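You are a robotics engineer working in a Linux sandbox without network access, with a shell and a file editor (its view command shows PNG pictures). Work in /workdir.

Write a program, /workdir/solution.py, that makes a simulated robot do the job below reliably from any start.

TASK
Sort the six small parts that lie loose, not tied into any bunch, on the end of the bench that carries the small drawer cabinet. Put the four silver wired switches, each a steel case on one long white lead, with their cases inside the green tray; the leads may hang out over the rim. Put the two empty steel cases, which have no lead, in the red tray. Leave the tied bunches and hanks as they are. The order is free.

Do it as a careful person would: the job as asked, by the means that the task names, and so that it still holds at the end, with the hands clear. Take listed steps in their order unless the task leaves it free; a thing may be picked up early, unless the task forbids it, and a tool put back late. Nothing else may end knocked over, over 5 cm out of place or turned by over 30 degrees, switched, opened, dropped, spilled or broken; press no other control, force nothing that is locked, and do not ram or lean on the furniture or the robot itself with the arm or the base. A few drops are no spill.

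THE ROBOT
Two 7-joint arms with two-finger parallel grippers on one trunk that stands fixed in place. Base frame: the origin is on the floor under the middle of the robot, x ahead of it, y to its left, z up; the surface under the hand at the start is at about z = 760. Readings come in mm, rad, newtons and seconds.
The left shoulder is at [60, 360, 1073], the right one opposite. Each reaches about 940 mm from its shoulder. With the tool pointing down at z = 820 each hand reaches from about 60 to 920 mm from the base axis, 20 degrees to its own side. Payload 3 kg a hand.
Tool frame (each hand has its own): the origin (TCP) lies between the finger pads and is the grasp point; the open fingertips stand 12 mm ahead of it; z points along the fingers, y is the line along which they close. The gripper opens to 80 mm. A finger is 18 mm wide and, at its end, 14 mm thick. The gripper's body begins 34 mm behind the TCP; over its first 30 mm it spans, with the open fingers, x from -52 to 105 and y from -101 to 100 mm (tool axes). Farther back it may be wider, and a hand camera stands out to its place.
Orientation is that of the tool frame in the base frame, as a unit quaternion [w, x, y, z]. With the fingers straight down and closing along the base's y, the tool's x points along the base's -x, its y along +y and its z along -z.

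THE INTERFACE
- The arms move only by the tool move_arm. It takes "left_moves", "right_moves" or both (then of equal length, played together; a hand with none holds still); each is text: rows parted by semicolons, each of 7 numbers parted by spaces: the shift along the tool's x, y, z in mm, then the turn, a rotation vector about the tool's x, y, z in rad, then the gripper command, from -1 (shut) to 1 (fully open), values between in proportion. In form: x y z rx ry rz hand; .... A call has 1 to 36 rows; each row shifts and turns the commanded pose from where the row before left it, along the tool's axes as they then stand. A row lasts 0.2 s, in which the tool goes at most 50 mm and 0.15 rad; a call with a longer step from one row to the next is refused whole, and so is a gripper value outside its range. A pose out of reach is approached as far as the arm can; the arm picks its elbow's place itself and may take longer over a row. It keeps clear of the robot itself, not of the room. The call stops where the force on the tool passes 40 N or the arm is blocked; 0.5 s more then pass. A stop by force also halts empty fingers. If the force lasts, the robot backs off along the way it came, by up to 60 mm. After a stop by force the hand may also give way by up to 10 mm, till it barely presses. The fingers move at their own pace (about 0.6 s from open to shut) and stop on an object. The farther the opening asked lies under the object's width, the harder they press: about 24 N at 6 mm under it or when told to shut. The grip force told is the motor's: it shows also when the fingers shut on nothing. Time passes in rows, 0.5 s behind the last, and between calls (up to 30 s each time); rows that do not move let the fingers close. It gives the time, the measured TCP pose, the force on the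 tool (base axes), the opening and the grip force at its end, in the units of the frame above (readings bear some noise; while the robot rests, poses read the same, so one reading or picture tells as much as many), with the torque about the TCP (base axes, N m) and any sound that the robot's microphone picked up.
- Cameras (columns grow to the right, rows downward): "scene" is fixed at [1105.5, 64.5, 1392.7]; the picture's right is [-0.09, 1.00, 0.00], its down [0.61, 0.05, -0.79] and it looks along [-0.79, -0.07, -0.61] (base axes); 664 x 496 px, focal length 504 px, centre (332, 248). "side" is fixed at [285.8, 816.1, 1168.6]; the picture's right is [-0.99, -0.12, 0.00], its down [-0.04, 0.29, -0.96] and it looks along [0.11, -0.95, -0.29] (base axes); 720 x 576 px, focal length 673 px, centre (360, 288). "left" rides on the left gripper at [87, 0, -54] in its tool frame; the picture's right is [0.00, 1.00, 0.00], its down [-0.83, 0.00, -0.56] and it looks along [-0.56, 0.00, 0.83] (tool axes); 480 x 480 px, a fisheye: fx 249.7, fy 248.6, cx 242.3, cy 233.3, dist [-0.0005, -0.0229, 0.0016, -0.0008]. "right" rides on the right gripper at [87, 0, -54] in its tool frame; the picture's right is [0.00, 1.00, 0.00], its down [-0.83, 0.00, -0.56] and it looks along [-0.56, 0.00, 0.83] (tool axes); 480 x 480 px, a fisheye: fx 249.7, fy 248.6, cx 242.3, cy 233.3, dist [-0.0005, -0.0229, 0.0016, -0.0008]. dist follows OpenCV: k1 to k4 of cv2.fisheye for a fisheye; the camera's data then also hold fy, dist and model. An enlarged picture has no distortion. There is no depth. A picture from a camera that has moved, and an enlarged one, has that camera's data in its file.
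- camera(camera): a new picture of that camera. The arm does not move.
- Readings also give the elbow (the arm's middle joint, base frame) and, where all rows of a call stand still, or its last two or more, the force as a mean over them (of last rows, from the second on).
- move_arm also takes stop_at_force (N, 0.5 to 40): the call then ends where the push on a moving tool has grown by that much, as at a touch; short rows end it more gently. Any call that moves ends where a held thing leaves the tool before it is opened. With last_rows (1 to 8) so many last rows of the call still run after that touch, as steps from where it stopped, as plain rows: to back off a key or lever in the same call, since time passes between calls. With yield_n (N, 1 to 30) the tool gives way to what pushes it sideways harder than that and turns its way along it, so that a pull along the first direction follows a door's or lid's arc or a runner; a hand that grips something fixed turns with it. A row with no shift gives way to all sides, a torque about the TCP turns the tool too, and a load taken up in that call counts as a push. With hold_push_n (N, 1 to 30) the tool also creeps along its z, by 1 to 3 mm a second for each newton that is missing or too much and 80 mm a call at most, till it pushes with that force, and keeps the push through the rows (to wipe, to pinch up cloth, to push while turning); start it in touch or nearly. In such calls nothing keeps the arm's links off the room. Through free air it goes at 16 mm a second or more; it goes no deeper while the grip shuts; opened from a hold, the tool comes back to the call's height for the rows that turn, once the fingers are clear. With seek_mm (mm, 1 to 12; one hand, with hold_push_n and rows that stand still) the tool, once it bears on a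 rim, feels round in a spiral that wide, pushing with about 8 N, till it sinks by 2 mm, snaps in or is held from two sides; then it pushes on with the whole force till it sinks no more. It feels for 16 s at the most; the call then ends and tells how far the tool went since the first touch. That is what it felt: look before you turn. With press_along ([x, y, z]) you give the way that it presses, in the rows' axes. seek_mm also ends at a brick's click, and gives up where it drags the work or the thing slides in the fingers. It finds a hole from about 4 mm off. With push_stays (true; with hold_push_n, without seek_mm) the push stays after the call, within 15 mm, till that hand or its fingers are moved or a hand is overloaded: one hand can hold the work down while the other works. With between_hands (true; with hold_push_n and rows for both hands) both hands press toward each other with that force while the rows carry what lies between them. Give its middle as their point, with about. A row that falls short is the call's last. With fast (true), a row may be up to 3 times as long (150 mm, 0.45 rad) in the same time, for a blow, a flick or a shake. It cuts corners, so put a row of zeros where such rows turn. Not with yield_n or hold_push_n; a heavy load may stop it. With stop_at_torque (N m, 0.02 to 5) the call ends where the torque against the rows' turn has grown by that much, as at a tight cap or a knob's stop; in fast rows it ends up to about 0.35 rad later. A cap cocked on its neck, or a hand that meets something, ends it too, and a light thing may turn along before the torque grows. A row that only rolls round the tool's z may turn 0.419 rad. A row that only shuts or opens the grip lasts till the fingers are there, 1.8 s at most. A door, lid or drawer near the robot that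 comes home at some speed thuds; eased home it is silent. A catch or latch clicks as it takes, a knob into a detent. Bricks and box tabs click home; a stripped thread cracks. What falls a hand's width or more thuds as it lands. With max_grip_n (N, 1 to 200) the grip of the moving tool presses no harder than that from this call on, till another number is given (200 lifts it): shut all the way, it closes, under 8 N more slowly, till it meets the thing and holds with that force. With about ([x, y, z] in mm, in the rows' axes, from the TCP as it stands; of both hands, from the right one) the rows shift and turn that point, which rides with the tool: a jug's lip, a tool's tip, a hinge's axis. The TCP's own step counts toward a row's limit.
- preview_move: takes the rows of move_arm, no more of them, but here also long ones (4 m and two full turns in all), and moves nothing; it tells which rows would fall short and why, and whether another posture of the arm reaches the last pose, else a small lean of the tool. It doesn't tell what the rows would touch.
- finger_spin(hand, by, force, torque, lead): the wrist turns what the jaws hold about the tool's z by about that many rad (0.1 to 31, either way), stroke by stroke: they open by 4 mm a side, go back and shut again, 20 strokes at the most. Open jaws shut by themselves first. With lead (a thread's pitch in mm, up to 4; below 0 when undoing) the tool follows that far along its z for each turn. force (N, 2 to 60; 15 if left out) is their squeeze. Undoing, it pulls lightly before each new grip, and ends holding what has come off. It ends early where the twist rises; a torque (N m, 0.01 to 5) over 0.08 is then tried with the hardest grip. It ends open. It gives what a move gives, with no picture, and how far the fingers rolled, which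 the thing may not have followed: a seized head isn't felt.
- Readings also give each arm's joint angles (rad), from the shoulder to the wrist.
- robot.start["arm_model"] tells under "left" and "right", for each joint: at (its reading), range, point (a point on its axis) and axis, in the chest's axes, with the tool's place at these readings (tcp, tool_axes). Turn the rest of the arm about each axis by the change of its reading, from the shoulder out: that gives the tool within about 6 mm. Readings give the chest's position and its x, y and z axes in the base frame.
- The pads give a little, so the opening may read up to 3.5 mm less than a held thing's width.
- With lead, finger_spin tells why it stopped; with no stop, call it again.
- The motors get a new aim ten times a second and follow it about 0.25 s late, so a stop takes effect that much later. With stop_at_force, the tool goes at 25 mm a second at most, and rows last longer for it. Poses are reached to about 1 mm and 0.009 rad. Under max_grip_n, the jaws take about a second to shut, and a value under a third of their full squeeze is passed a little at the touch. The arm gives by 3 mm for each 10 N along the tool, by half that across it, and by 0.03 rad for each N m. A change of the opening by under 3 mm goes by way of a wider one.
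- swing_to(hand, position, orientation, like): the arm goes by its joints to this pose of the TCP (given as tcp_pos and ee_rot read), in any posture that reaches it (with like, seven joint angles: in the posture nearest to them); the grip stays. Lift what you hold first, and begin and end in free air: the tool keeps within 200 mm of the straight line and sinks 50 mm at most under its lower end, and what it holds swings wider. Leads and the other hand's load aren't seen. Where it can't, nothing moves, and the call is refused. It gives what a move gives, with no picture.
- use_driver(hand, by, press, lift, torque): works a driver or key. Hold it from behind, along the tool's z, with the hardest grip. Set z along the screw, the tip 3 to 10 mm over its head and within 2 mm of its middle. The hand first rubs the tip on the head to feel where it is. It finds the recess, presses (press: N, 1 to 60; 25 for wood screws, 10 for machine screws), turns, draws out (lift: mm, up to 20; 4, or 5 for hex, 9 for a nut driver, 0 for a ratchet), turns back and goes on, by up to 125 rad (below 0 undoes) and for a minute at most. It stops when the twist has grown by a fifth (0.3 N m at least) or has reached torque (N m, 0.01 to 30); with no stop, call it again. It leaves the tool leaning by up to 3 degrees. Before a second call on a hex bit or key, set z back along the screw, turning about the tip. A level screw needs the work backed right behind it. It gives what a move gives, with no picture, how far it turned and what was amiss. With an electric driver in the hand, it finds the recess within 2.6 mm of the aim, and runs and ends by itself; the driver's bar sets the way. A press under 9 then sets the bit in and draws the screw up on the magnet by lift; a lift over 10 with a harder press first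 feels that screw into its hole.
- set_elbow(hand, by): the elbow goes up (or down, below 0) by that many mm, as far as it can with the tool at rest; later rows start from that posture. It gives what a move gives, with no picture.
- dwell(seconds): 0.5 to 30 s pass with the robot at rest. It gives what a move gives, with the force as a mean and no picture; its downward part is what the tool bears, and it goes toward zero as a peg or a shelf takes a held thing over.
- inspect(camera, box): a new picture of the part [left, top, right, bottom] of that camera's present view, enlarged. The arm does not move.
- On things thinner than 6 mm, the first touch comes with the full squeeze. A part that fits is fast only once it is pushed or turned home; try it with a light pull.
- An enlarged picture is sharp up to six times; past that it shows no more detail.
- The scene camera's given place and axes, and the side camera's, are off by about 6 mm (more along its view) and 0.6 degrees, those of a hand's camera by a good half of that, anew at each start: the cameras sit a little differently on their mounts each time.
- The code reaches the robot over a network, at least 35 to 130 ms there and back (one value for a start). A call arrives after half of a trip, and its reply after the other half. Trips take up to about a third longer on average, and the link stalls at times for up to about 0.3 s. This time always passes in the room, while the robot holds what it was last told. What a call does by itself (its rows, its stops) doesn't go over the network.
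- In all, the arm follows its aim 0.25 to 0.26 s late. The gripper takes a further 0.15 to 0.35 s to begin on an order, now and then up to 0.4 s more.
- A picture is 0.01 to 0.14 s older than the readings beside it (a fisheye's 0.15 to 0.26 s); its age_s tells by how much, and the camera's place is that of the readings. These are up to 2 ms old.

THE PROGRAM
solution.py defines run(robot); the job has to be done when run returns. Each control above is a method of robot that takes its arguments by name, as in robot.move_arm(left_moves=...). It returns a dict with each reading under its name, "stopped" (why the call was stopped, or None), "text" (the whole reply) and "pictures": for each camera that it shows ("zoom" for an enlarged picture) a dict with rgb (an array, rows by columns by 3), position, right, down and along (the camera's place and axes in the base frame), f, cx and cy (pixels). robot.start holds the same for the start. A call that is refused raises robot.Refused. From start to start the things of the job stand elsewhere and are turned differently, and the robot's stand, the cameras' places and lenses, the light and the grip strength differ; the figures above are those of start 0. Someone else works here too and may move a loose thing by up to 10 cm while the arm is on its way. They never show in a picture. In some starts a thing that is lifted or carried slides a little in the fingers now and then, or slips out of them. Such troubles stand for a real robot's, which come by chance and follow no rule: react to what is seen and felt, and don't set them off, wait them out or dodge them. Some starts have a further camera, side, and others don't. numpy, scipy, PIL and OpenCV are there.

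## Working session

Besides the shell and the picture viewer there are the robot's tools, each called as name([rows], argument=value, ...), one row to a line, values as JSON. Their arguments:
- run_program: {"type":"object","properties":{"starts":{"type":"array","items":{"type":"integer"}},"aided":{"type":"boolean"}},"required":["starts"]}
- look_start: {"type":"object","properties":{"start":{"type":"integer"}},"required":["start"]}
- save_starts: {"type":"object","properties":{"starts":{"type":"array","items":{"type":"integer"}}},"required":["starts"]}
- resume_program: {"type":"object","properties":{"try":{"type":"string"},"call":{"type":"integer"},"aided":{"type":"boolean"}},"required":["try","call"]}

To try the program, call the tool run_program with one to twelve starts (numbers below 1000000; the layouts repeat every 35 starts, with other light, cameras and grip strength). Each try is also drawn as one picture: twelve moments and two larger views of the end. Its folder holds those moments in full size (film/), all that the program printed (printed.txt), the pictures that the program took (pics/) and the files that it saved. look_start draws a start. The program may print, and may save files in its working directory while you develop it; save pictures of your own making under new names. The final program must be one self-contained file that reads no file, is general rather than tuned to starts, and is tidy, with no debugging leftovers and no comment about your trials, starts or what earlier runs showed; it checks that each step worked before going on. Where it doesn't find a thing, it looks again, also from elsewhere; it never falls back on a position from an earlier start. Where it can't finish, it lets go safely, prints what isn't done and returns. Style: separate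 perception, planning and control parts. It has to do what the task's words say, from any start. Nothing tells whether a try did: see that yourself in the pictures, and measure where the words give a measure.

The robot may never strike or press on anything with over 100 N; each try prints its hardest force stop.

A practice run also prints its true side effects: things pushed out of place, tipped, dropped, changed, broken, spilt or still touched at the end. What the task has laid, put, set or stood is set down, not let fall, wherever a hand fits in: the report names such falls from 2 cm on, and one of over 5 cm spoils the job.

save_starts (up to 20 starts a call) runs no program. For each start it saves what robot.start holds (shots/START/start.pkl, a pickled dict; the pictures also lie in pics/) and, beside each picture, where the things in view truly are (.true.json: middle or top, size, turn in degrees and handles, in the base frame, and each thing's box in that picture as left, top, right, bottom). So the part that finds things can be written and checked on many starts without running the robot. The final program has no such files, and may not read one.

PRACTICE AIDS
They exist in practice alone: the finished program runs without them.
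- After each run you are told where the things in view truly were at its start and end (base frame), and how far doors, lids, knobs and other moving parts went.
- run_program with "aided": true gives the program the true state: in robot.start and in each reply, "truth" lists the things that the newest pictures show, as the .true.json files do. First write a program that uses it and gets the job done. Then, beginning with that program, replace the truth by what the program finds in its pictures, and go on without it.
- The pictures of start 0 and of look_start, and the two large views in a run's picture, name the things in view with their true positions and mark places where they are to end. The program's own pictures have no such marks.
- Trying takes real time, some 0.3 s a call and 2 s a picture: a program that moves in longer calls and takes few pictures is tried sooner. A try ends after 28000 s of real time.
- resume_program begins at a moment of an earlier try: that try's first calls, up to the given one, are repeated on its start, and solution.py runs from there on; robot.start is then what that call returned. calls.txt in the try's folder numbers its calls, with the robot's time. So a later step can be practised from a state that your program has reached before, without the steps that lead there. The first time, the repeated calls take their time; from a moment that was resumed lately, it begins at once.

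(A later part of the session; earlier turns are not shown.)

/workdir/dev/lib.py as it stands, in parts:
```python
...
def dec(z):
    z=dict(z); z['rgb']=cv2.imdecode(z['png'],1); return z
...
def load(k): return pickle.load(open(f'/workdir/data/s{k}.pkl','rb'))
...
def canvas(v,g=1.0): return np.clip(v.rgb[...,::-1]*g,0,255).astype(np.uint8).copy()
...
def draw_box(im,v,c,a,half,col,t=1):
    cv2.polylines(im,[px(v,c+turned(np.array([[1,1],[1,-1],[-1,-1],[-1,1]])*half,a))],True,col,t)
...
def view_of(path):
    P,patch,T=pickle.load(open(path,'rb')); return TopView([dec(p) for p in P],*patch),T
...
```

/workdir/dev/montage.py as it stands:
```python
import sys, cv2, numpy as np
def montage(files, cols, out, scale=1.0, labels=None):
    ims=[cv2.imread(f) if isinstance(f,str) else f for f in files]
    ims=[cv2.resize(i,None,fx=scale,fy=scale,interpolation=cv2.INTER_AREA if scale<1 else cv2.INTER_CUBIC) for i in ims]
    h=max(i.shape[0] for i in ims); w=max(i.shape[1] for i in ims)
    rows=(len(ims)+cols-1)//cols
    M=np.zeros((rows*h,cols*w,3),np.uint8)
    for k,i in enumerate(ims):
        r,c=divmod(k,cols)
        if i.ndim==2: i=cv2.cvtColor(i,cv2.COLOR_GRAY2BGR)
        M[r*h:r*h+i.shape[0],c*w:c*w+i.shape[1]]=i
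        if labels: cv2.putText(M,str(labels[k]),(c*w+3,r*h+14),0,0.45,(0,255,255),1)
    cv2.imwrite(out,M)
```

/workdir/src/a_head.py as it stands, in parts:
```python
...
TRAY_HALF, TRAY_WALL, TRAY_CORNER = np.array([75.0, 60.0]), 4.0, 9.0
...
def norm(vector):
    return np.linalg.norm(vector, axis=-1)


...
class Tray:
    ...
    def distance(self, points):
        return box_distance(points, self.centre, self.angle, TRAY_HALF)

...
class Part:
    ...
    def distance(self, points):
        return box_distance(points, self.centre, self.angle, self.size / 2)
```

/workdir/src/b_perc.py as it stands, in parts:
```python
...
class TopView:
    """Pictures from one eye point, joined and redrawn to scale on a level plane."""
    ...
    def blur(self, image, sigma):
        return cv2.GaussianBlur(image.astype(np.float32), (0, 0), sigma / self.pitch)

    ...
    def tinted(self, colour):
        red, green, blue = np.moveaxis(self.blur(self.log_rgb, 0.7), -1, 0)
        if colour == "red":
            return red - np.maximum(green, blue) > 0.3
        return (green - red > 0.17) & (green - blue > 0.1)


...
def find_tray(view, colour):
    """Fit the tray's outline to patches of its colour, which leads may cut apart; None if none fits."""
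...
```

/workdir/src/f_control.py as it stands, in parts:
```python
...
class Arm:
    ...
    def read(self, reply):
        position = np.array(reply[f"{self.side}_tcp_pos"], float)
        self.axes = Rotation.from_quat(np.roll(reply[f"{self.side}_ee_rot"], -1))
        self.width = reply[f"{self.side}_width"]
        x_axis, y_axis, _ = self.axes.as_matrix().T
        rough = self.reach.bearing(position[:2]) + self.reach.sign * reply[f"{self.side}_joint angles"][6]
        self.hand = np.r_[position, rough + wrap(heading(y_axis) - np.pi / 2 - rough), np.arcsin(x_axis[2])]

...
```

```bash
cd /workdir; cat src/e_plan.py src/f_control.py
```

```text
# ---------------------------------------------------------------- planning

FINGER_AHEAD, FINGER_HALF_WIDTH = 12.0, 10.0
FINGER_TIP, FINGER_AT_RIM = 16.0, 27.0
RELEASE_GAP = 4.0
LOOK_LEAN = 0.25
CLEAR_Z, HANGING_Z = BENCH_Z + 130, BENCH_Z + 360
ROBOT_FRONT_X = 185.0
# Heights of a case, and how far towards the lead's tip it is held there, to lay a lead without pushing it.
LAYING_ARC = ((300, 0.42), (230, 0.28), (150, 0.09), (80, 0.01))


def pose(point, z, yaw, lean=0.0):
    point = np.asarray(point, float)
    return np.stack(np.broadcast_arrays(point[..., 0], point[..., 1], z, yaw, lean), -1)


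def raised(hand, z):
    return pose(hand[:2], z, *hand[3:])


class Reach:
    """Where one arm can put its hand with the fingers down."""
    WRIST_BACK, WRIST_OFFSET, WRIST_MIDDLE, WRIST_SWING = 210.0, 88.0, -0.8, 2.65
    SPANS, LEAST_RADIUS = (230.0, 695.0), 270.0

    def __init__(self, side):
        self.sign = 1 if side == "left" else -1
        self.shoulder = np.array([60.0, 360.0 * self.sign, 1073.0])

    def bearing(self, point):
        return heading(point - self.shoulder[:2])

    def easy_yaw(self, point):
        """The yaw that leaves the last joint in the middle of its range."""
        return self.bearing(point) + self.sign * self.WRIST_MIDDLE

    def wrist(self, hand):
        return hand[..., :2] + self.WRIST_BACK * np.sin(hand[..., 4:]) * unit(hand[..., 3])

    def correction(self, hand):
        """The level shift that brings a pose neither too far from the shoulder nor too near."""
        outward = self.wrist(hand) - self.shoulder[:2]
        rise = hand[..., 2] + self.WRIST_BACK * np.cos(hand[..., 4]) - self.shoulder[2]
        near, far = (self.WRIST_OFFSET + np.sqrt(np.maximum(span ** 2 - rise ** 2, 0)) for span in self.SPANS)
        radius = np.clip(norm(outward), np.maximum(near, self.LEAST_RADIUS), far)
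        return outward * (radius / norm(outward) - 1)[..., None]

    def shortfall(self, hand):
        """Roughly how many mm a pose is out of reach."""
        twist = np.abs(hand[..., 3] - self.easy_yaw(self.wrist(hand))) - self.WRIST_SWING
        return np.maximum(norm(self.correction(hand)), 100 * twist)

    def viewpoint(self, point, z, camera_offset, yaw):
        """The pose, turned least from `yaw`, that puts the hand's camera above a point."""
        yaws = yaw + np.arange(-24, 25) * np.pi / 12
        hands = pose(point - turned(camera_offset[:2], yaws), z - camera_offset[2], yaws, LOOK_LEAN)
        return hands[np.argmin(self.shortfall(hands) + np.abs(yaws - yaw))]


def burdens(scene):
    """For each part, the risk of dragging or flinging another one by taking it now."""
    burden = dict.fromkeys(scene.parts, 0.0)
    for first, second in combinations([part for part in scene.parts if part.wired], 2):
        for a, b, below in crossings(scene.view, first.lead, second.lead):
            for part, own, other, chance in ((first, a, b, below), (second, b, a, 1 - below)):
                burden[part] += chance * (0.5 + 2.5 * ramp(own, 300, 60) * (0.4 + 0.6 * ramp(other, 330, 100)))
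    for switch, part in permutations(scene.parts, 2):
        if switch.wired:
            line = resampled(switch.lead, 1.0)
            gaps = part.distance(line)
            across = line[gaps < -1]
            if len(across) < 4:
                burden[part] += (0.5 if part.wired else 1.5) * ramp(gaps.min(), 12, 2)
                burden[switch] += 0.7 * ramp(gaps.min(), 2, 0)
            elif scene.view.sample(scene.view.leads, across).mean() > 0.4 or not part.wired:
                burden[part] += 5
            else:
                burden[switch] += 5
    return burden


def priorities(scene):
    """Cost of taking each part next: free ones first, then empty cases, then what hampers the green tray."""
    costs = burdens(scene)
    for part in scene.parts:
        costs[part] += 2 * ramp(part.score, 0.44, 0.36) * (not part.wired)
        if part.wired:
            costs[part] += 0.2 + 0.4 * ramp(scene.trays["green"].distance(part.lead).min(), -20, 200)
    return costs


def finger_prints(inner, outer):
    """Points that cover both fingers between two distances from the TCP, for a hand at yaw 0."""
    across = np.linspace(inner, outer, 2 + int((outer - inner) / 3))
    return grid(np.linspace(-FINGER_HALF_WIDTH, FINGER_HALF_WIDTH, 7), np.r_[-across, across]).reshape(-1, 2)


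@dataclass
class Grasp:
    cost: float
    hand: np.ndarray
    opening: float


def plan_grasps(view, part, scene, reach):
    """Ways to take a case, best first, with the fingers clear of leads, other cases and tray walls."""
    from_leads = view.distance_to(view.leads & (part.distance(view.points) > 1.5))
    others = [other for other in scene.parts if norm(other.centre - part.centre) > 14]

    def trial(skew, slide, gaps):
        yaw = part.angle + skew + np.pi / 2
        span = CASE_SIZE @ np.abs(unit(skew))
        point, half = part.centre + turned([slide, (gaps[0] - gaps[1]) / 2], yaw), (span + sum(gaps)) / 2
        swept, tips, shanks = (point + turned(finger_prints(half + a, half + b), yaw)
                               for a, b in ((-6, 0), (0, FINGER_TIP), (-6, FINGER_AT_RIM)))
        cost = 3 * abs(wrap(skew, np.pi / 2)) + (1.5 if part.wired else 0.1) * abs(np.sin(skew))
        cost += 0.015 * slide ** 2 + 0.03 * (12 - sum(gaps))
        cost += 2.0 * ramp(view.sample(from_leads, swept).min(), 1.5, 0)
        cost += 0.6 * ramp(view.sample(from_leads, tips).min(), 1.5, 0)
        cost += sum(4 * ramp(other.distance(tips).min(), 3, -3) for other in others)
        cost += sum(8 * ramp(tray.from_walls(shanks).min(), 6, -2) ** 2 for tray in scene.trays.values())
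        return Grasp(cost, pose(point, part.floor + FINGER_AHEAD + 1, yaw), 2 * half)

    def within_reach(grasp, half_turns):
        point, z, yaw = grasp.hand[:2], grasp.hand[2], grasp.hand[3] + half_turns * np.pi
        twist = wrap(yaw - reach.easy_yaw(point))
        leans = np.linspace(-0.25, 0.5, 16)
        hands = pose(point, z + 7 * np.abs(leans), reach.easy_yaw(point) + twist, leans)
        strain = 0.3 * reach.shortfall(hands) + 2 * np.abs(leans) + part.wired * 3 * ramp(abs(twist), 2.1, 2.4)
        return Grasp(grasp.cost + strain.min(), hands[strain.argmin()], grasp.opening)

    grasps = []
    for skew in np.radians(np.arange(-90, 90, 10)):
        trials = (trial(skew, slide, gaps) for slide in (0, -3, 3, -6, 6) for gaps in product((6, 3), repeat=2))
        best = min(trials, key=lambda grasp: grasp.cost)
        grasps += [within_reach(best, half_turns) for half_turns in (0, 1)]
    return sorted(grasps, key=lambda grasp: grasp.cost)


def lead_in_hand(part, hand):
    """A part's lead at full length, as a hand at yaw 0 would hold it; the lead keeps its shape."""
    if not part.wired:
        return None
    onward = unit(heading(part.lead[-1] - part.lead[-10:][0]))
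    whole = resampled(np.vstack([part.lead, part.lead[-1] + LEAD_LENGTH * onward]), 2 * LEAD_STEP)
    return turned(whole[:int(LEAD_LENGTH / 2 / LEAD_STEP)] - hand[:2], -hand[3])


def lead_cost(leads, tray, scene):
    """Cost of laying a lead: it shouldn't lever its case up, touch the robot or cover what is left."""
    lever = 2 * LEAD_STEP * (tray.distance(leads) > -TRAY_WALL).argmax(-1)
    overhang = (leads[..., 1] > scene.bench.end).mean(-1)
    cost = (5 + 6 * overhang) * ramp(lever, 105, 25) ** 2 + 2 * overhang
    cost += 10 * ramp(leads[..., 10:, 0].min(-1), ROBOT_FRONT_X + 50, ROBOT_FRONT_X)
    cost += 5 * ramp(leads[..., 30:, 0].min(-1), scene.bench.near + 110, scene.bench.near)
    cost += 2 * ramp(tray.distance(leads[..., 35:, :]).min(-1), 30, 0)
    cost += 0.5 * ramp(scene.bench.from_bunches(leads).min(-1), 20, -40)
    red_open = any(not part.wired for part in scene.parts)
    cost += (2.5 if red_open else 0.8) * ramp(scene.trays["red"].distance(leads).min(-1), 30, -10)
    for part in scene.parts:
        cost += 3 * ramp(part.distance(leads).min(-1), 70, 15)
        if part.wired:
            gaps, index = cKDTree(part.lead).query(leads, distance_upper_bound=40)
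            cost += (ramp(gaps, 40, 5) * (0.7 + 1.8 * ramp(index * LEAD_STEP, 300, 60))).max(-1)
    return cost


@dataclass
class Placement:
    cost: float
    hand: np.ndarray
    approach: list


def plan_placement(lead, contents, scene, reach, refused=()):
    """Where and how turned to set a held case down in a tray, and the way down to there."""
    tray, view = contents.tray, contents.view
    spots = tray.centre + turned(grid(np.arange(-54, 55, 6), np.arange(-39, 40, 6)).reshape(-1, 2), tray.angle)
    yaws = reach.easy_yaw(tray.centre) + np.linspace(-2.6, 2.6, 41)
    hands = pose(spots[:, None], TRAY_FLOOR_Z + FINGER_AHEAD, yaws).reshape(-1, 5)

    def placed(points):
        return hands[:, None, :2] + turned(points, hands[:, 3:4])

    half = CASE_SIZE[0] / 2 + RELEASE_GAP
    corners = grid([-1, 1], [-1, 1]).reshape(-1, 2) * [FINGER_HALF_WIDTH + 2, half + FINGER_AT_RIM]
    room = -tray.distance(placed(corners)).max(-1) - TRAY_WALL
    hands, room = hands[room > 4], room[room > 4]
    prints = placed(finger_prints(0, half + FINGER_TIP))
    cost = ramp(room, 9, 3) + 0.3 * reach.shortfall(hands) - 0.008 * norm(hands[:, :2] - tray.centre)
    cost += 4 * ramp(view.sample(contents.from_cases, prints).min(-1), 7, 0)
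    cost += (ramp(view.sample(contents.from_leads, prints), 5, 0) * (0.6 + ramp(tray.distance(prints), -40, -10))).max(-1)
    for hand in refused:
        cost += 4 * ramp(norm(hands[:, :2] - hand[:2]), 30, 10)
    if lead is None:
        cost += ramp(room, 16, 4)
        stages = [pose(hands[:, :2], CLEAR_Z, hands[:, 3])]
    else:
        leads = placed(lead)
        cost += lead_cost(leads, tray, scene)
        outward = leads[:, -1] - hands[:, :2]
        outward *= ramp(scene.bench.end - 40 - hands[:, 1:2], 0, np.maximum(LAYING_ARC[0][1] * outward[:, 1:], 1))
        stages = [pose(hands[:, :2] + share * outward, hands[:, 2] + up, hands[:, 3]) for up, share in LAYING_ARC]
    cost += 0.3 * np.max([reach.shortfall(stage) for stage in stages], 0)
    best = cost.argmin()
    return Placement(cost[best], hands[best], [stage[best] for stage in stages])


def turning_point(start, bench, reach):
    """The place nearest to `start`, well over the bench, at which a hanging lead can be swung round."""
    points = grid(np.arange(380, 640, 10.0), np.arange(-200, 200, 10.0)).reshape(-1, 2)
    strain = reach.shortfall(pose(points, HANGING_Z, reach.easy_yaw(points))) + (100 - bench.margin(points)).clip(0)
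    return points[np.argmin(norm(points - start) + 10 * strain)]


# ---------------------------------------------------------------- control

FULL_OPENING = 80.0
ROW_TURN, ROWS_PER_CALL = 0.13, 36
TOUCH_STEP, ARRIVAL_GAP = 5.0, 10.0


class Setback(Exception):
    """A step did not work, and the bench has to be looked at afresh."""


def tool_axes(yaw, lean):
    return Rotation.from_euler("ZY", np.stack([yaw, np.pi + lean], -1))


def pose_gap(first, second):
    return norm((first - second) * [1, 1, 1, 100, 100])


class Arm:
    """One arm with its gripper and its camera."""

    def __init__(self, robot, side):
        self.robot, self.side, self.reach = robot, side, Reach(side)
        self.opening, self.holding = FULL_OPENING, False
        self.sight_error, self.calibrated = np.zeros(2), False
        self.read(robot.start)
        self.command = self.hand
        self.lens, self.lens_tcp, self.lens_axes = robot.start["pictures"][side], self.hand[:3], self.axes
        self.camera_offset = (tool_axes(0, LOOK_LEAN) * self.axes.inv()).apply(self.lens["position"] - self.hand[:3])

    def read(self, reply):
        position = np.array(reply[f"{self.side}_tcp_pos"], float)
        self.axes = Rotation.from_quat(np.roll(reply[f"{self.side}_ee_rot"], -1))
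        self.width = reply[f"{self.side}_width"]
        x_axis, y_axis, _ = self.axes.as_matrix().T
        rough = self.reach.bearing(position[:2]) + self.reach.sign * reply[f"{self.side}_joint angles"][6]
        self.hand = np.r_[position, rough + wrap(heading(y_axis) - np.pi / 2 - rough), np.arcsin(x_axis[2])]

    def play(self, rows, **options):
        """Run rows of shifts and turns; False if the robot stopped short."""
        grip = 2 * self.opening / FULL_OPENING - 1
        for first in range(0, len(rows), ROWS_PER_CALL):
            text = ";".join(" ".join(f"{v:.4f}" for v in (*row, grip)) for row in rows[first:first + ROWS_PER_CALL])
            reply = self.robot.move_arm(**{f"{self.side}_moves": text}, **options)
            self.read(reply)
            NOTE(self, reply)  # DBG
            if reply["stopped"]:
                return False
        return True

    def follow(self, waypoints, step, **options):
        """Move along straight lines, bowed where they leave the arm's reach; False if stopped."""
        path = [self.command]
        for goal in waypoints:
            change = goal - path[-1]
            count = int(max(norm(change[:3]) / step, norm(change[3:]) / ROW_TURN)) + 1
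            between = np.linspace(path[-1], goal, count + 1)[1:-1]
            if step > TOUCH_STEP:
                between[:, :2] += self.reach.correction(between)
            path += [*between, goal]
        path = np.array(path)
        axes = tool_axes(path[:, 3], path[:, 4])
        rows = np.c_[axes[:-1].inv().apply(np.diff(path[:, :3], axis=0)), (axes[:-1].inv() * axes[1:]).as_rotvec()]
        finished = self.play(rows, **options)
        passed = np.linspace(path[:-1], path[1:], 50).reshape(-1, 5)
        self.command = path[-1] if finished else passed[pose_gap(passed, self.hand).argmin()]
        self.trust_reading(ARRIVAL_GAP)
        return finished

    def trust_reading(self, gap):
        """Rows count from the commanded pose; take the measured one for it where the two have parted."""
        if pose_gap(self.command, self.hand) > gap:
            LOG("   resync", self.command.round(2), self.hand.round(2))  # DBG
            self.command = self.hand

    def travel(self, *waypoints, step=40.0):
        """Move through free air, and make sure that the hand arrives with what it holds."""
        finished = self.follow(waypoints, step)
        self.check_hold()
        if finished and pose_gap(waypoints[-1], self.hand) > ARRIVAL_GAP:
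            self.follow(waypoints[-1:], step)
        if pose_gap(waypoints[-1], self.hand) > ARRIVAL_GAP:
            raise Setback("the hand did not get where it should")

    def lower(self, goal, force):
        """Go down slowly from above the trays' rims till the hand touches; returns the height left."""
        self.travel(raised(goal, TRAY_RIM_Z + 30), step=8.0)
        self.trust_reading(3.0)
        self.follow([raised(goal, TRAY_RIM_Z + 20), goal], TOUCH_STEP, stop_at_force=force)
        self.check_hold()
        return self.hand[2] - goal[2]

    def rise(self, z, step=30.0):
        if self.hand[2] < z - ARRIVAL_GAP:
            self.follow([raised(self.command, z)], step)

    def set_opening(self, opening):
        self.opening, self.holding = opening, False
        self.play([np.zeros(6)] * 2)

    def shut(self):
        self.set_opening(0.0)
        self.holding = self.width > CASE_HEIGHT / 2

    def release(self):
        self.set_opening(self.width + 2 * RELEASE_GAP + 1)
        self.rise(CLEAR_Z, step=15.0)

    def check_hold(self):
        if self.holding and self.width < CASE_HEIGHT / 2:
            self.holding = False
            raise Setback("the part slipped out of the fingers")

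    def go_over(self, goal):
        """Reach a pose while keeping above the trays; empty fingers open to clear the camera's view."""
        self.rise(CLEAR_Z)
        if not self.holding:
            self.opening = FULL_OPENING
        self.travel(goal)

    def park(self):
        rest = pose([380.0, 520.0 * self.reach.sign], HANGING_Z, 0.0)
        if pose_gap(rest, self.hand) > ARRIVAL_GAP:
            self.go_over(rest)

    def hover(self, point, z, yaw=None):
        """Put the camera at height z above a point, without lowering a held part."""
        if self.holding:
            z = max(z, self.hand[2] + self.camera_offset[2])
        self.go_over(self.reach.viewpoint(point, z, self.camera_offset, self.command[3] if yaw is None else yaw))

    def top_view(self, pictures, *patch):
        error = np.r_[turned(self.sight_error, self.hand[3]), 0]
        KEEP(pictures, error, *patch)  # DBG
        return TopView([{**picture, "position": picture["position"] - error} for picture in pictures], *patch)

    def glance(self, centre, half, pitch, z):
        """A coarse top view of a patch at height z, from one wide picture."""
        return self.top_view([self.robot.camera(camera=self.side)["pictures"][self.side]], centre, half, pitch, z)

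    def look(self, centre, half, pitch, z, tiles=1):
        """A sharp top view of a patch at height z, joined from tiles x tiles enlarged pictures."""
        self.read(self.robot.dwell(seconds=0.5))
        ring = at_height(centre + half * unit(np.linspace(0, 2 * np.pi, 48)), z)
        pixels = project(self.lens, self.lens_tcp + (self.lens_axes * self.axes.inv()).apply(ring - self.hand[:3]))
        overlap = 4
        pixels = pixels.clip(overlap, len(self.lens["rgb"]) - overlap)
        columns, rows = np.linspace(pixels.min(0), pixels.max(0), tiles + 1).astype(int).T.tolist()
        pictures = []
        for i, j in sorted(product(range(tiles), repeat=2), key=lambda ij: norm(np.array(ij) - (tiles - 1) / 2)):
            box = [columns[i] - overlap, rows[j] - overlap, columns[i + 1] + overlap, rows[j + 1] + overlap]
            pictures.append(self.robot.inspect(camera=self.side, box=box)["pictures"]["zoom"])
        return self.top_view(pictures, centre, half, pitch, z)
```

```bash
cd /workdir; cat src/g_job.py src/z_debug.py; cat dev/lib.py dev/ed.py dev/show.py build.sh; ls runs
```

```text
# ---------------------------------------------------------------- the job

SURVEY_EYES = ((460.0, 10.0, 1330.0), (360.0, -90.0, 1330.0), (380.0, 110.0, 1330.0), (520.0, 60.0, 1290.0))
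TRAY_EYE_Z, CLOSE_EYE_Z = TRAY_RIM_Z + 240, BENCH_Z + 210
MAX_ROUNDS, MAX_TRIES = 36, 6


class Sorter:
    """Looks at the bench, moves one part, and looks again, till the trays hold what they should."""

    def __init__(self, robot):
        self.robot = robot
        self.arms = [Arm(robot, "left"), Arm(robot, "right")]
        self.bench = None
        self.counts, self.set_down = dict.fromkeys(WANTED, 0), dict.fromkeys(WANTED, 0)
        self.failures = []

    def use(self, arm):
        for other in self.arms:
            if other is not arm:
                other.park()
        return arm

    def arm_for(self, tray, *points):
        """The arm that best reaches a tray and the given points; the other one is parked."""
        points = np.vstack([tray.centre + 25 * unit(np.arange(8) * np.pi / 4), *points])
        return self.use(min(self.arms, key=lambda arm: arm.reach.shortfall(
            pose(points, TRAY_FLOOR_Z + FINGER_AHEAD, arm.reach.easy_yaw(points))).max()))

    def tries_at(self, part):
        return sum(weight for point, weight in self.failures if norm(point - part.centre) < 12)

    def survey(self, eye):
        arm = self.use(self.arms[0])
        arm.hover(np.array(eye[:2]), eye[2], yaw=0.0)
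        view = arm.look(WORK_CENTRE, WORK_HALF, 0.5, BENCH_Z + CASE_HEIGHT, tiles=3)
        trays = {colour: find_tray(view, colour) for colour in WANTED}
        if None in trays.values():
            SHOW("lost", view)  # DBG
            return None
        self.bench = self.bench or find_bench(view)
        parts = [part for part in find_loose_parts(view, self.bench, trays) if self.tries_at(part) < MAX_TRIES]
        SHOW("survey", view, parts, trays.values(), bench=self.bench)  # DBG
        return Scene(view, self.bench, trays, parts)

    def look_into(self, arm, scene, colour, yaw=None):
        """Measure a tray and its contents from straight above."""
        centre = scene.trays[colour].centre
        arm.hover(centre, TRAY_EYE_Z, yaw)
        view = arm.look(centre, 125.0, 0.4, TRAY_FLOOR_Z + CASE_HEIGHT)
        tray = find_tray(view, colour)
        if tray is None:
            SHOW("lost", view)  # DBG
            raise Setback(f"the {colour} tray is not where it was")
        contents = Contents(view, tray, colour)
        scene.trays[colour], self.counts[colour] = tray, len(contents.cases)
        SHOW("tray", view, contents.cases, [tray], mask=contents.from_cases == 0)  # DBG
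        return contents

    def calibrate(self, arm, scene):
        """Find the camera's sideways error: it changes sign when the hand makes a half turn."""
        bearing = arm.reach.bearing(scene.trays["red"].centre)
        centres, turns = [], []
        for yaw in (bearing + np.pi / 2, bearing - np.pi / 2):
            centres.append(self.look_into(arm, scene, "red", yaw).tray.centre)
            turns.append(turned(np.eye(2), arm.hand[3]).T)
        error = np.linalg.lstsq(turns[0] - turns[1], centres[0] - centres[1], rcond=None)[0]
        LOG("  calibration", arm.side, error.round(1))  # DBG
        if norm(error) > 15:
            raise Setback("the red tray moved while it was measured")
        arm.sight_error, arm.calibrated = error, True
        scene.trays["red"].centre = centres[1] - turns[1] @ error

    def look_at(self, arm, guess):
        """A close view of a part, and the part as it shows there (None if it does not)."""
        arm.hover(guess.centre, CLOSE_EYE_Z)
        view = arm.look(guess.centre, 55.0, 0.25, guess.floor + CASE_HEIGHT)
        part = examine(view, guess)
        SHOW("close", view, [part] if part else [])  # DBG
        return view, part

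    def sort_next(self, scene):
        """Move the part that is safest to take. A close look may show that another should go first."""
        costs = {part: cost + self.tries_at(part) for part, cost in priorities(scene).items()}
        LOG("  costs", [(p.colour[0], p.centre.round().tolist(), round(float(c), 2)) for p, c in costs.items()])  # DBG
        examined, contents = set(), {}
        while True:
            guess = min(costs, key=costs.get)
            arm = self.arm_for(scene.trays[guess.colour], guess.centre)
            if not arm.calibrated:
                self.calibrate(arm, scene)
            if guess.colour not in contents:
                contents[guess.colour] = self.look_into(arm, scene, guess.colour)
            view, part = self.look_at(arm, guess)
            if part is None:
                self.failures.append((guess.centre, 1 if guess.score > 0.44 else MAX_TRIES / 2))
                raise Setback("no part lies where one was seen")
            grasps = plan_grasps(view, part, scene, arm.reach)
            if guess not in examined:
                examined.add(guess)
                costs[guess] += max(grasps[0].cost - 0.5, 0) + 2 * (part.wired != guess.wired)
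            if costs[guess] <= min(costs.values()):
                break
        if part.colour not in contents:
            contents[part.colour] = self.look_into(arm, scene, part.colour)
        if part.wired and guess.wired and abs(wrap(heading(part.lead[0] - part.centre) - heading(guess.lead[0] - guess.centre))) < 0.6:
            part.lead = guess.lead + part.centre - guess.centre
        rest = replace(scene, parts=[other for other in scene.parts if other is not guess])
        grasps = grasps[2 * int(self.tries_at(guess) // 2):][:2]
        self.failures.append((guess.centre, 1))
        self.transfer(arm, part, grasps, contents[part.colour], rest)
        self.failures.pop()
        self.set_down[part.colour] += 1
        self.look_into(arm, scene, part.colour)

    def transfer(self, arm, part, grasps, contents, scene):
        plans = [(grasp, plan_placement(lead_in_hand(part, grasp.hand), contents, scene, arm.reach)) for grasp in grasps]
        grasp, placement = min(plans, key=lambda plan: plan[0].cost + plan[1].cost
                               + 0.03 * abs(plan[0].hand[3] - plan[1].hand[3]))
        PLAN(arm, part, grasp, placement, scene)  # DBG
        self.pick(arm, grasp)
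        try:
            self.carry(arm, part, placement.hand)
            self.place(arm, part, lead_in_hand(part, grasp.hand), placement, contents, scene)
        finally:
            if arm.holding:
                self.carry(arm, part, grasp.hand)
                arm.travel(raised(grasp.hand, CLEAR_Z), step=20.0)
                arm.lower(grasp.hand, 4.0)
                arm.release()

    def pick(self, arm, grasp):
        arm.opening = grasp.opening
        arm.travel(raised(grasp.hand, CLEAR_Z), step=30.0)
        if arm.lower(grasp.hand, 5.0) > 4.5:
            raise Setback("the fingers met something above the part")
        arm.shut()
        LOG("  picked", arm.hand.round(2), arm.width)  # DBG
        if not any(-3.5 < arm.width - size < 0.8 for size in (*CASE_SIZE, CASE_HEIGHT)):
            arm.set_opening(grasp.opening)
            raise Setback("the fingers did not shut on a case alone")

    def carry(self, arm, part, goal):
        """Lift the held part till any lead hangs free, and bring it above a pose."""
        start = arm.command
        if part.wired:
            middle = turning_point(start[:2], self.bench, arm.reach)
            arm.travel(raised(start, max(start[2], CLEAR_Z)), pose(middle, HANGING_Z, start[3]), step=20.0)
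            arm.travel(pose(middle, HANGING_Z, goal[3]), raised(goal, HANGING_Z), step=30.0)
        else:
            arm.travel(raised(start, CLEAR_Z - 40), raised(goal, CLEAR_Z), step=30.0)

    def place(self, arm, part, lead, placement, contents, scene):
        """Set the held case down on the tray's floor, after a check that the tray is still there."""
        refused = []
        for _ in range(MAX_TRIES):
            view = arm.glance(contents.tray.centre, 220.0, 0.8, TRAY_FLOOR_Z + CASE_HEIGHT)
            tray = find_tray(view, part.colour)
            SHOW("glance", view, [], [tray] if tray else [])  # DBG
            if refused or tray is None or tray.moved_from(contents.tray) > 8:
                scene.trays[part.colour] = tray or contents.tray
                contents = self.look_into(arm, scene, part.colour)
                placement = plan_placement(lead, contents, scene, arm.reach, refused)
                arm.travel(raised(placement.hand, arm.hand[2]), step=30.0)
            arm.travel(*placement.approach, step=20.0)
            if arm.lower(placement.hand, 3.0) < 13:
                LOG("  placed", arm.hand.round(2), arm.width)  # DBG
                arm.release()
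                return
            refused.append(placement.hand)
            arm.travel(raised(placement.hand, HANGING_Z if part.wired else CLEAR_Z), step=20.0)
        raise Setback("no free spot was found in the tray")

    def strays(self, scene):
        """Count the cases in both trays; returns those that lie in the wrong one."""
        contents = {colour: self.look_into(self.arms[0], scene, colour) for colour in WANTED}
        if self.counts == WANTED:
            return []
        seen = [(colour, self.look_at(self.arms[0], case)[1]) for colour in WANTED for case in contents[colour].cases]
        return [part for colour, part in seen if part and part.colour != colour
                and self.counts[part.colour] < WANTED[part.colour] and self.tries_at(part) < MAX_TRIES]

    def sort_all(self):
        """True once nothing lies loose and both trays are seen to hold their parts."""
        fruitless = 0
        for _ in range(MAX_ROUNDS):
            try:
                scene = self.survey(SURVEY_EYES[fruitless])
                if scene and not scene.parts:
                    scene.parts = self.strays(scene)
                    if self.counts == WANTED and all(self.set_down[c] >= WANTED[c] for c in WANTED):
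                        return True
                if scene and scene.parts:
                    fruitless = 0
                    self.sort_next(scene)
                else:
                    fruitless += 1
                    if fruitless == len(SURVEY_EYES):
                        break
            except (Setback, self.robot.Refused) as trouble:
                print(f"Looking again: {trouble}.")
                LOG("SETBACK", trouble)  # DBG
        return False

    def withdraw(self):
        """Set down whatever is still held, and take both hands clear."""
        for arm in self.arms:
            if arm.holding:
                arm.lower(raised(arm.hand, BENCH_Z + FINGER_AHEAD), 4.0)
                arm.release()
            arm.rise(HANGING_Z)


def run(robot):
    START(robot)  # DBG
    sorter = Sorter(robot)
    try:
        done = sorter.sort_all()
    finally:
        sorter.withdraw()
    if done:
        print("Done: four wired switches are in the green tray and two empty cases in the red tray.")
    else:
        print(f"Not done: {sorter.counts['green']} of 4 wired switches were seen in the green tray "
              f"and {sorter.counts['red']} of 2 empty cases in the red tray.")


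import pickle, time
_S = dict(n=0, t=0.0, truth=[], robot=None)
def LOG(*a):
    with open('dbg.txt', 'a') as f: print('%5.0f' % _S['t'], *a, file=f)
def START(robot):
    np.set_printoptions(suppress=True, linewidth=200)
    _S['robot'] = robot
    for name in ('inspect', 'camera'):
        def wrapped(_f=getattr(robot, name), **k):
            r = _f(**k); _S['truth'] += r.get('truth') or []; return r
        try: setattr(robot, name, wrapped)
        except Exception as e: LOG('nowrap', e)
def NOTE(arm, reply):
    _S['t'] = reply['t']
    snd = [l for l in reply['text'].split('\n') if 'sound' in l]
    if (reply['stopped'] and 'as much as was asked' not in reply['stopped']) or snd: LOG('   stop', arm.side, arm.hand.round(2), arm.width, str(reply['stopped'])[:120], snd)
def KEEP(pictures, error, *patch):
    _S['n'] += 1
    _S['seen'] = list({(t['name'], tuple(t.get('centre', t.get('top')))): t for t in _S['truth']}.values()); _S['truth'] = []
    P = [{**{k: v for k, v in p.items() if k != 'rgb'}, 'position': p['position'] - error, 'png': cv2.imencode('.png', p['rgb'])[1]} for p in pictures]
    pickle.dump((P, patch, _S['seen']), open('v%03d.pkl' % _S['n'], 'wb'))
def _px(v, p): return np.int32(np.round((np.asarray(p) - v.origin)[..., ::-1] / v.pitch))
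def _box(im, v, c, a, half, col, t=1):
    cv2.polylines(im, [_px(v, c + turned(np.array([[1, 1], [1, -1], [-1, -1], [-1, 1]]) * half, a))], True, col, t)
def _err(c, a, names):
    T = [t for t in _S['seen'] if any(n in t['name'] for n in names) and 'yaw' in t and 'bunch' not in t['name'] and 'lead' not in t['name']]
    if not T: return ''
    t = min(T, key=lambda t: norm(np.array(t.get('centre', t.get('top'))[:2]) - c))
    return '%s(%.0f,%.0f,%.0fd)' % (t['name'][0], *(c - np.array(t.get('centre', t.get('top'))[:2])), np.degrees(wrap(a - np.radians(t['yaw']), np.pi)))
def SHOW(name, v, parts=(), trays=(), bench=None, mask=None):
    im = np.clip(v.rgb[..., ::-1], 0, 255).astype(np.uint8).copy(); th = 2 if name == 'survey' else 1
    for p in parts:
        _box(im, v, p.centre, p.angle, p.size / 2, (0, 255, 0) if p.wired else (0, 0, 255), th)
        if p.wired:
            for q in p.lead[::3]: cv2.circle(im, tuple(_px(v, q).tolist()), 2, (255, 0, 255), -1)
    for t in trays: _box(im, v, t.centre, t.angle, TRAY_HALF, (255, 255, 0), th)
    if mask is not None: cv2.drawContours(im, cv2.findContours(mask.astype(np.uint8), cv2.RETR_LIST, cv2.CHAIN_APPROX_NONE)[0], -1, (0, 255, 255), 1)
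    if bench: cv2.drawContours(im, cv2.findContours((bench.margin(v.points) > 0).astype(np.uint8), cv2.RETR_LIST, cv2.CHAIN_APPROX_NONE)[0], -1, (255, 100, 0), 2)
    if name == 'survey': _S['im'] = im.copy(); im = cv2.resize(im, None, fx=0.5, fy=0.5, interpolation=cv2.INTER_AREA)
    cv2.imwrite('d%03d_%s.jpg' % (_S['n'], name), im)
    LOG('%03d' % _S['n'], name.upper() if name == 'survey' else name, ' '.join('%s%.2f[%.0f,%.0f]%s' % (p.colour[0], p.score, *p.centre, _err(p.centre, p.angle, ('switch', 'case'))) for p in parts), '|', ' '.join('[%.0f,%.0f]' % tuple(t.centre) + _err(t.centre, t.angle, ('tray',)) for t in trays), '%.0f %.0f' % (bench.near, bench.end) if bench else '')
    if name == 'survey' and _S['seen']: LOG('    truth', ' '.join('%s[%d,%d,%d t%d]' % (t['name'][0], *t['centre'], t.get('tilt', 0)) for t in _S['seen'] if t['name'] in ('wired switch', 'steel case')))
def PLAN(arm, part, grasp, placement, scene):
    LOG('  plan', arm.side, part.colour, 'grasp %.2f' % grasp.cost, grasp.hand.round(2), round(grasp.opening), 'place %.2f' % placement.cost, placement.hand.round(2))
    im, v = _S['im'].copy(), scene.view
    for h, o in ((grasp.hand, grasp.opening), (placement.hand, 32)):
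        for s in (-1, 1): _box(im, v, h[:2] + turned([0, s * (o / 2 + 8)], h[3]), h[3], np.array([10, 8]), (0, 255, 255), 2)
    if part.wired: cv2.polylines(im, [_px(v, placement.hand[:2] + turned(lead_in_hand(part, grasp.hand), placement.hand[3]))], False, (0, 255, 255), 2)
    cv2.imwrite('d%03d_plan.jpg' % _S['n'], cv2.resize(im, None, fx=0.5, fy=0.5, interpolation=cv2.INTER_AREA))
import sys, pickle, glob, time; sys.path.insert(0,'/workdir/dev')
from montage import montage
for _f in sorted(glob.glob('/workdir/src/[a-y]_*.py')): exec(compile(open(_f).read(),_f,'exec'))
def dec(z):
    z=dict(z); z['rgb']=cv2.imdecode(z['png'],1); return z
KS=[1,2,3,4,5,6,7,8,9,10,13,14,15,16,17]
def load(k): return pickle.load(open(f'/workdir/data/s{k}.pkl','rb'))
def survey_of(d): return TopView([dec(d['tiles'][i]) for i in (4,1,3,5,7,0,2,6,8)],np.array([490.,10]),np.array([330.,370]),0.5,CASE_TOP_Z)
def canvas(v,g=1.0): return np.clip(v.rgb[...,::-1]*g,0,255).astype(np.uint8).copy()
def px(v,p): return np.int32(np.round((np.asarray(p)-v.origin)[...,::-1]/v.pitch))
def draw_box(im,v,c,a,half,col,t=1):
    cv2.polylines(im,[px(v,c+turned(np.array([[1,1],[1,-1],[-1,-1],[-1,1]])*half,a))],True,col,t)
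DEBUG=False
def cached(k):
    t,dd=pickle.load(open(f'/tmp/c/{k}.pkl','rb')); v=TopView.__new__(TopView); v.__dict__.update(dd)
    v.rgb=v.rgb.astype(np.float32); v.whiteness=v.whiteness.astype(np.float32)
    v.points=v.origin+grid(*(np.arange(n)*v.pitch for n in v.seen.shape)); return t,v
def LOG(*a): print(*a)
def view_of(path):
    P,patch,T=pickle.load(open(path,'rb')); return TopView([dec(p) for p in P],*patch),T
CASE_TOP_Z=768.
def sub(path, old, new, count=1):
    path='/workdir/src/'+path; s=open(path).read()
    assert s.count(old)>=1, ('missing', path, old[:60])
    assert count==0 or s.count(old)==count, ('count', s.count(old), old[:60])
    open(path,'w').write(s.replace(old,new))
def between(path, a, b, new):
    path='/workdir/src/'+path; s=open(path).read(); i=s.index(a); j=s.index(b,i) if b else len(s)
    open(path,'w').write(s[:i]+new+s[j:])
import sys,glob,os; sys.path.insert(0,'/workdir/dev')
from montage import montage
import cv2
# show.py cols size pattern...
cols,size=int(sys.argv[1]),int(sys.argv[2]); F=[]
for p in sys.argv[3:]: F+=sorted(glob.glob('/workdir/runs/'+p))
ims=[cv2.imread(f) for f in F]; ims=[cv2.resize(i,None,fx=size/max(i.shape),fy=size/max(i.shape),interpolation=cv2.INTER_AREA) for i in ims]
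montage(ims,cols,'/workdir/view/a.png',1,[f.split('/runs/')[1].split('_start')[1][:-4] for f in F])
#!/bin/bash
# ./build.sh dev | final
cd /workdir
if [ "$1" = final ]; then cat src/[a-y]_*.py | grep -v '# DBG$' > solution.py; else cat src/[a-z]_*.py > solution.py; fi
python3 -c "exec(open('/workdir/solution.py').read())" && wc -l solution.py
002_start0
003_start0
004_start0
005_start1
005_start13
005_start6
006_start10
006_start14
006_start15
006_start16
006_start17
006_start2
006_start3
006_start4
006_start5
006_start7
006_start8
006_start9
007_start0
008_start1
008_start13
008_start16
008_start7
009_start0
009_start1
009_start13
010_start13
011_start0
011_start10
011_start2
011_start3
011_start4
011_start5
011_start6
011_start7
011_start8
011_start9
```

```bash
cd /workdir; cat dev/t6.py; cat > dev/t7.py <<'E'
exec(open('/workdir/dev/lib.py').read())
import os
np.set_printoptions(suppress=True,precision=2,linewidth=200)
for run in sorted(glob.glob('runs/009*')+glob.glob('runs/011*')):
    out=[]
    fs=sorted(glob.glob(run+'/v*.pkl'))
    done=set()
    for f in fs[:30]:
        P,patch,T=pickle.load(open(f,'rb'))
        if patch[2]!=0.4: continue
        for t in T:
            if 'tray' in t['name']:
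                c=np.array(t.get('centre',t.get('top'))[:2])
                if norm(c-patch[0])<30 and t['name'] not in done:
                    done.add(t['name'])
                    v=TopView([dec(p) for p in P],*patch)
                    tr=Tray(c,np.radians(t['yaw'])); d=tr.distance(v.points)
                    r,g,b=np.moveaxis(v.blur(v.log_rgb,0.7),-1,0)
                    m=(r-np.maximum(g,b)) if 'red' in t['name'] else np.minimum(g-r,g-b+0.07)
                    out.append('%s in %s out %s'%(t['name'][:5],np.percentile(m[(d<-3)&v.seen],[5,50,95]),np.percentile(m[(d>22)&v.seen],[5,50,95])))
    print(run[5:],' | '.join(out))
E
python3 dev/t7.py
```

```text
exec(open('/workdir/dev/lib.py').read())
def cues(v,c,half,region):
    rgb=v.blur(v.rgb,0.5); R,G,B=np.moveaxis(rgb,-1,0)
    out=[np.clip(v.rgb[...,::-1]*1.4,0,255)]
    for X in ((R+B)/2,R):
        k=np.median(X[region]/G[region]); out.append(np.repeat(np.clip(128+(X-k*G)/(G+8)*(900 if half<50 else 300),0,255)[...,None],3,2))
    g=v.log_rgb.mean(-1); t=v.blur(np.abs(v.blur(g,0.3)-v.blur(g,0.9)),1.0)
    out.append(np.repeat(np.clip(np.log(t/np.median(t[region]))*100,0,255)[...,None],3,2))
    return [v.sample(o,c+grid(*[np.linspace(-half,half,160 if half<50 else 240)]*2)).astype(np.uint8) for o in out]
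ims=[]
for f in ('011_start6/v008','011_start8/v001','011_start10/v001'):
    v,T=view_of(f'/workdir/runs/{f}.pkl')
    for t in [t for t in T if t['name'] in('wired switch','steel case')][1:5]:
        c=np.array(t['centre'][:2]); ims+=cues(v,c,40,norm(v.points-c)<60)
montage(ims,12,'view/a.png'); ims=[]
for f in ('011_start5/v060','011_start6/v070','011_start10/v195','011_start9/v037','009_start1/v045','009_start13/v041'):
    v,T=view_of(f'/workdir/runs/{f}.pkl'); tr=find_tray(v,'green')
    ims+=cues(v,tr.centre,80,tr.distance(v.points)<-5)
montage(ims,8,'view/b.png')
009_start0 red p in [0.48 0.62 0.71] out [-0.06 -0.01  0.02] | parts in [-0.71 -0.62 -0.48] out [-0.02  0.01  0.06] | green in [0.22 0.31 0.4 ] out [-0.04  0.01  0.05]
009_start1 red p in [0.52 0.63 0.76] out [-0.01  0.01  0.02] | parts in [-0.76 -0.63 -0.52] out [-0.02 -0.01  0.01] | green in [0.18 0.3  0.37] out [-0.03 -0.    0.02]
009_start13 red p in [0.45 0.58 0.68] out [-0.06 -0.05 -0.03] | parts in [-0.68 -0.58 -0.45] out [0.03 0.05 0.06] | green in [0.24 0.35 0.42] out [0.02 0.04 0.08]
011_start0 red p in [0.48 0.62 0.71] out [-0.06 -0.01  0.02] | parts in [-0.71 -0.62 -0.48] out [-0.02  0.01  0.06] | green in [0.23 0.31 0.4 ] out [-0.04  0.01  0.05]
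011_start10 red p in [0.49 0.61 0.73] out [-0.2  -0.02 -0.  ] | parts in [-0.73 -0.61 -0.49] out [0.   0.02 0.2 ] | green in [0.21 0.3  0.38] out [-0.06  0.01  0.04]
011_start2 red p in [0.51 0.64 0.79] out [-0.12 -0.01  0.  ] | parts in [-0.79 -0.64 -0.51] out [-0.    0.01  0.12] | green in [0.21 0.34 0.43] out [-0.02  0.03  0.06]
011_start3 red p in [0.47 0.62 0.76] out [-0.16 -0.04 -0.02] | parts in [-0.76 -0.62 -0.47] out [0.02 0.04 0.15] | green in [0.26 0.33 0.39] out [0.02 0.04 0.06]
011_start4 red p in [0.44 0.58 0.72] out [-0.08 -0.06 -0.03] | parts in [-0.72 -0.58 -0.44] out [0.03 0.06 0.08]
011_start5 red p in [0.46 0.61 0.71] out [-0.06 -0.05 -0.02] | parts in [-0.71 -0.61 -0.46] out [0.02 0.05 0.06] | green in [0.23 0.33 0.38] out [0.02 0.03 0.06]
011_start6 red p in [0.54 0.66 0.77] out [-0.06 -0.02  0.01] | parts in [-0.77 -0.66 -0.54] out [-0.01  0.02  0.06] | green in [0.25 0.35 0.47] out [-0.02  0.03  0.06]
011_start7 red p in [0.55 0.65 0.75] out [-0.04 -0.01  0.01] | parts in [-0.75 -0.65 -0.55] out [-0.01  0.01  0.04] | green in [0.24 0.33 0.39] out [-0.    0.02  0.05]
011_start8 red p in [0.57 0.74 0.86] out [0.06 0.07 0.09] | parts in [-0.86 -0.74 -0.57] out [-0.09 -0.07 -0.06]
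011_start9 red p in [0.51 0.64 0.72] out [-0.03 -0.    0.02] | parts in [-0.72 -0.64 -0.51] out [-0.02  0.    0.03] | green in [0.21 0.31 0.4 ] out [-0.04  0.02  0.05]
```

```bash
cd /workdir; cat > dev/t8.py <<'E'
exec(open('/workdir/dev/lib.py').read())
import os
np.set_printoptions(suppress=True,precision=2,linewidth=200)
ims=[]
for f,c in (('011_start8/v002','red'),('011_start4/v014','red')):
    v,T=view_of(f'/workdir/runs/{f}.pkl')
    t=find_tray(v,c); print(f,t,v.eye,[(q['name'],q.get('centre'),q.get('top'),q.get('yaw')) for q in T if 'tray' in q['name']])
    im=canvas(v); 
    if t: draw_box(im,v,t.centre,t.angle,TRAY_HALF,(255,255,0))
    ims+=[im,np.repeat(v.tinted(c)[...,None],3,2).astype(np.uint8)*255]
montage(ims,4,'view/a.png',0.6)
E
python3 dev/t8.py; head -20 runs/011_start8/dbg.txt; tail -12 runs/011_start4/dbg.txt
```

```text
   tray error 4.0
011_start8/v002 None [ 373.8    0.2 1041.9] [('red parts tray', None, [374.0, -2.0, 763.0], -77.0), ('green parts tray', None, [375.0, 224.0, 763.0], -39.0), ('parts tray', [374.0, -2.0, 780.0], None, -77.0), ('parts tray', [375.0, 224.0, 780.0], None, -39.0)]
   tray error 4.0
011_start4/v014 None [ 370.9   -8.1 1039.2] [('red parts tray', None, [370.0, -11.0, 763.0], 82.0), ('green parts tray', None, [317.0, 180.0, 763.0], 117.0), ('parts tray', [370.0, -11.0, 780.0], None, 82.0), ('parts tray', [317.0, 180.0, 780.0], None, 117.0)]
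    7    tray error 2.1
    7 001 SURVEY g0.69[551,192]w(1,4,-1d) g0.65[548,116]w(-0,2,0d) r0.61[749,158]s(3,3,0d) r0.57[768,47]s(3,2,0d) g0.54[520,-37]w(-0,3,0d) g0.44[629,23]w(2,5,0d) | [375,230]g(-0,6,0d) [373,-0]r(-1,2,0d) 251 299
    7     truth s[746,155,764 t0] s[765,45,764 t0] w[548,114,764 t1] w[627,18,764 t1] w[550,188,764 t0] w[520,-40,764 t3]
    7   costs [('g', [551.0, 192.0], 1.11), ('g', [548.0, 116.0], 3.84), ('r', [749.0, 158.0], 0.0), ('r', [768.0, 47.0], 0.0), ('g', [520.0, -37.0], 3.7), ('g', [629.0, 23.0], 5.37)]
   23    tray error 4.0
   23 002 lost  |  
   23 SETBACK the red tray is not where it was
   27    tray error 2.2
   27 003 SURVEY g0.71[552,192]w(2,4,1d) g0.65[548,116]w(0,2,1d) r0.61[748,158]s(2,3,-2d) r0.57[767,47]s(2,2,1d) g0.53[520,-37]w(0,3,-1d) g0.44[629,23]w(2,5,-1d) | [374,230]g(-1,6,0d) [373,0]r(-1,2,0d) 251 299
   27     truth s[746,155,764 t0] s[765,45,764 t0] w[548,114,764 t1] w[627,18,764 t1] w[550,188,764 t0] w[520,-40,764 t3]
   27   costs [('g', [552.0, 192.0], 1.11), ('g', [548.0, 116.0], 3.51), ('r', [748.0, 158.0], 0.0), ('r', [767.0, 47.0], 0.0), ('g', [520.0, -37.0], 3.57), ('g', [629.0, 23.0], 5.86)]
   41    tray error 4.0
   41 004 lost  |  
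   41 SETBACK the red tray is not where it was
   45    tray error 2.2
   45 005 SURVEY g0.70[551,192]w(1,4,1d) g0.64[548,116]w(-0,2,1d) r0.61[749,158]s(3,3,0d) r0.57[768,47]s(3,2,-0d) g0.54[520,-37]w(-0,3,0d) g0.45[629,23]w(2,5,2d) | [375,230]g(-0,6,0d) [373,0]r(-1,2,0d) 251 299
   45     truth s[746,155,764 t0] s[765,45,764 t0] w[548,114,764 t1] w[627,18,764 t1] w[550,188,764 t0] w[520,-40,764 t3]
   45   costs [('g', [551.0, 192.0], 1.11), ('g', [548.0, 116.0], 3.5), ('r', [749.0, 158.0], 0.0), ('r', [768.0, 47.0], 0.0), ('g', [520.0, -37.0], 2.1), ('g', [629.0, 23.0], 8.14)]
   59    tray error 4.0
   59 006 lost  |  
   88   plan left red grasp 0.00 [617.5   8.5 773.    0.    0. ] 36 place -0.22 [343.89  -1.28 776.    -0.11   0.  ]
   98   picked [617.2    8.1  773.7   -0.01  -0.  ] 23.6
  101    tray error 3.5
  101 011 glance  | [365,-10]r(-5,1,0d) 
  107   placed [344.2   -0.4  777.9   -0.12  -0.  ] 23.4
  112 012 tray r0.72[395,-20]s(-1,-1,-2d) r0.70[345,-5]s(-0,-1,-0d) | [370,-11]r(-0,0,0d) 
  117 013 SURVEY g0.56[503,4]w(-3,2,1d) g0.56[435,114]w(-1,-3,1d) g0.54[431,214]w(-2,-2,-1d) g0.53[544,192]w(-4,-2,4d) | [316,179]g(-1,-1,-0d) [370,-10]r(-0,1,0d) 206 295
  117     truth s[396,-19,768 t0] s[345,-4,768 t0] w[433,216,764 t0] w[506,2,764 t1] w[436,117,764 t0] w[547,194,766 t14]
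  117   costs [('g', [503.0, 4.0], 0.56), ('g', [435.0, 114.0], 8.84), ('g', [431.0, 214.0], 0.59), ('g', [544.0, 192.0], 0.53)]
  137    tray error 4.0
  137 014 lost  |  
  137 SETBACK the red tray is not where it was
```

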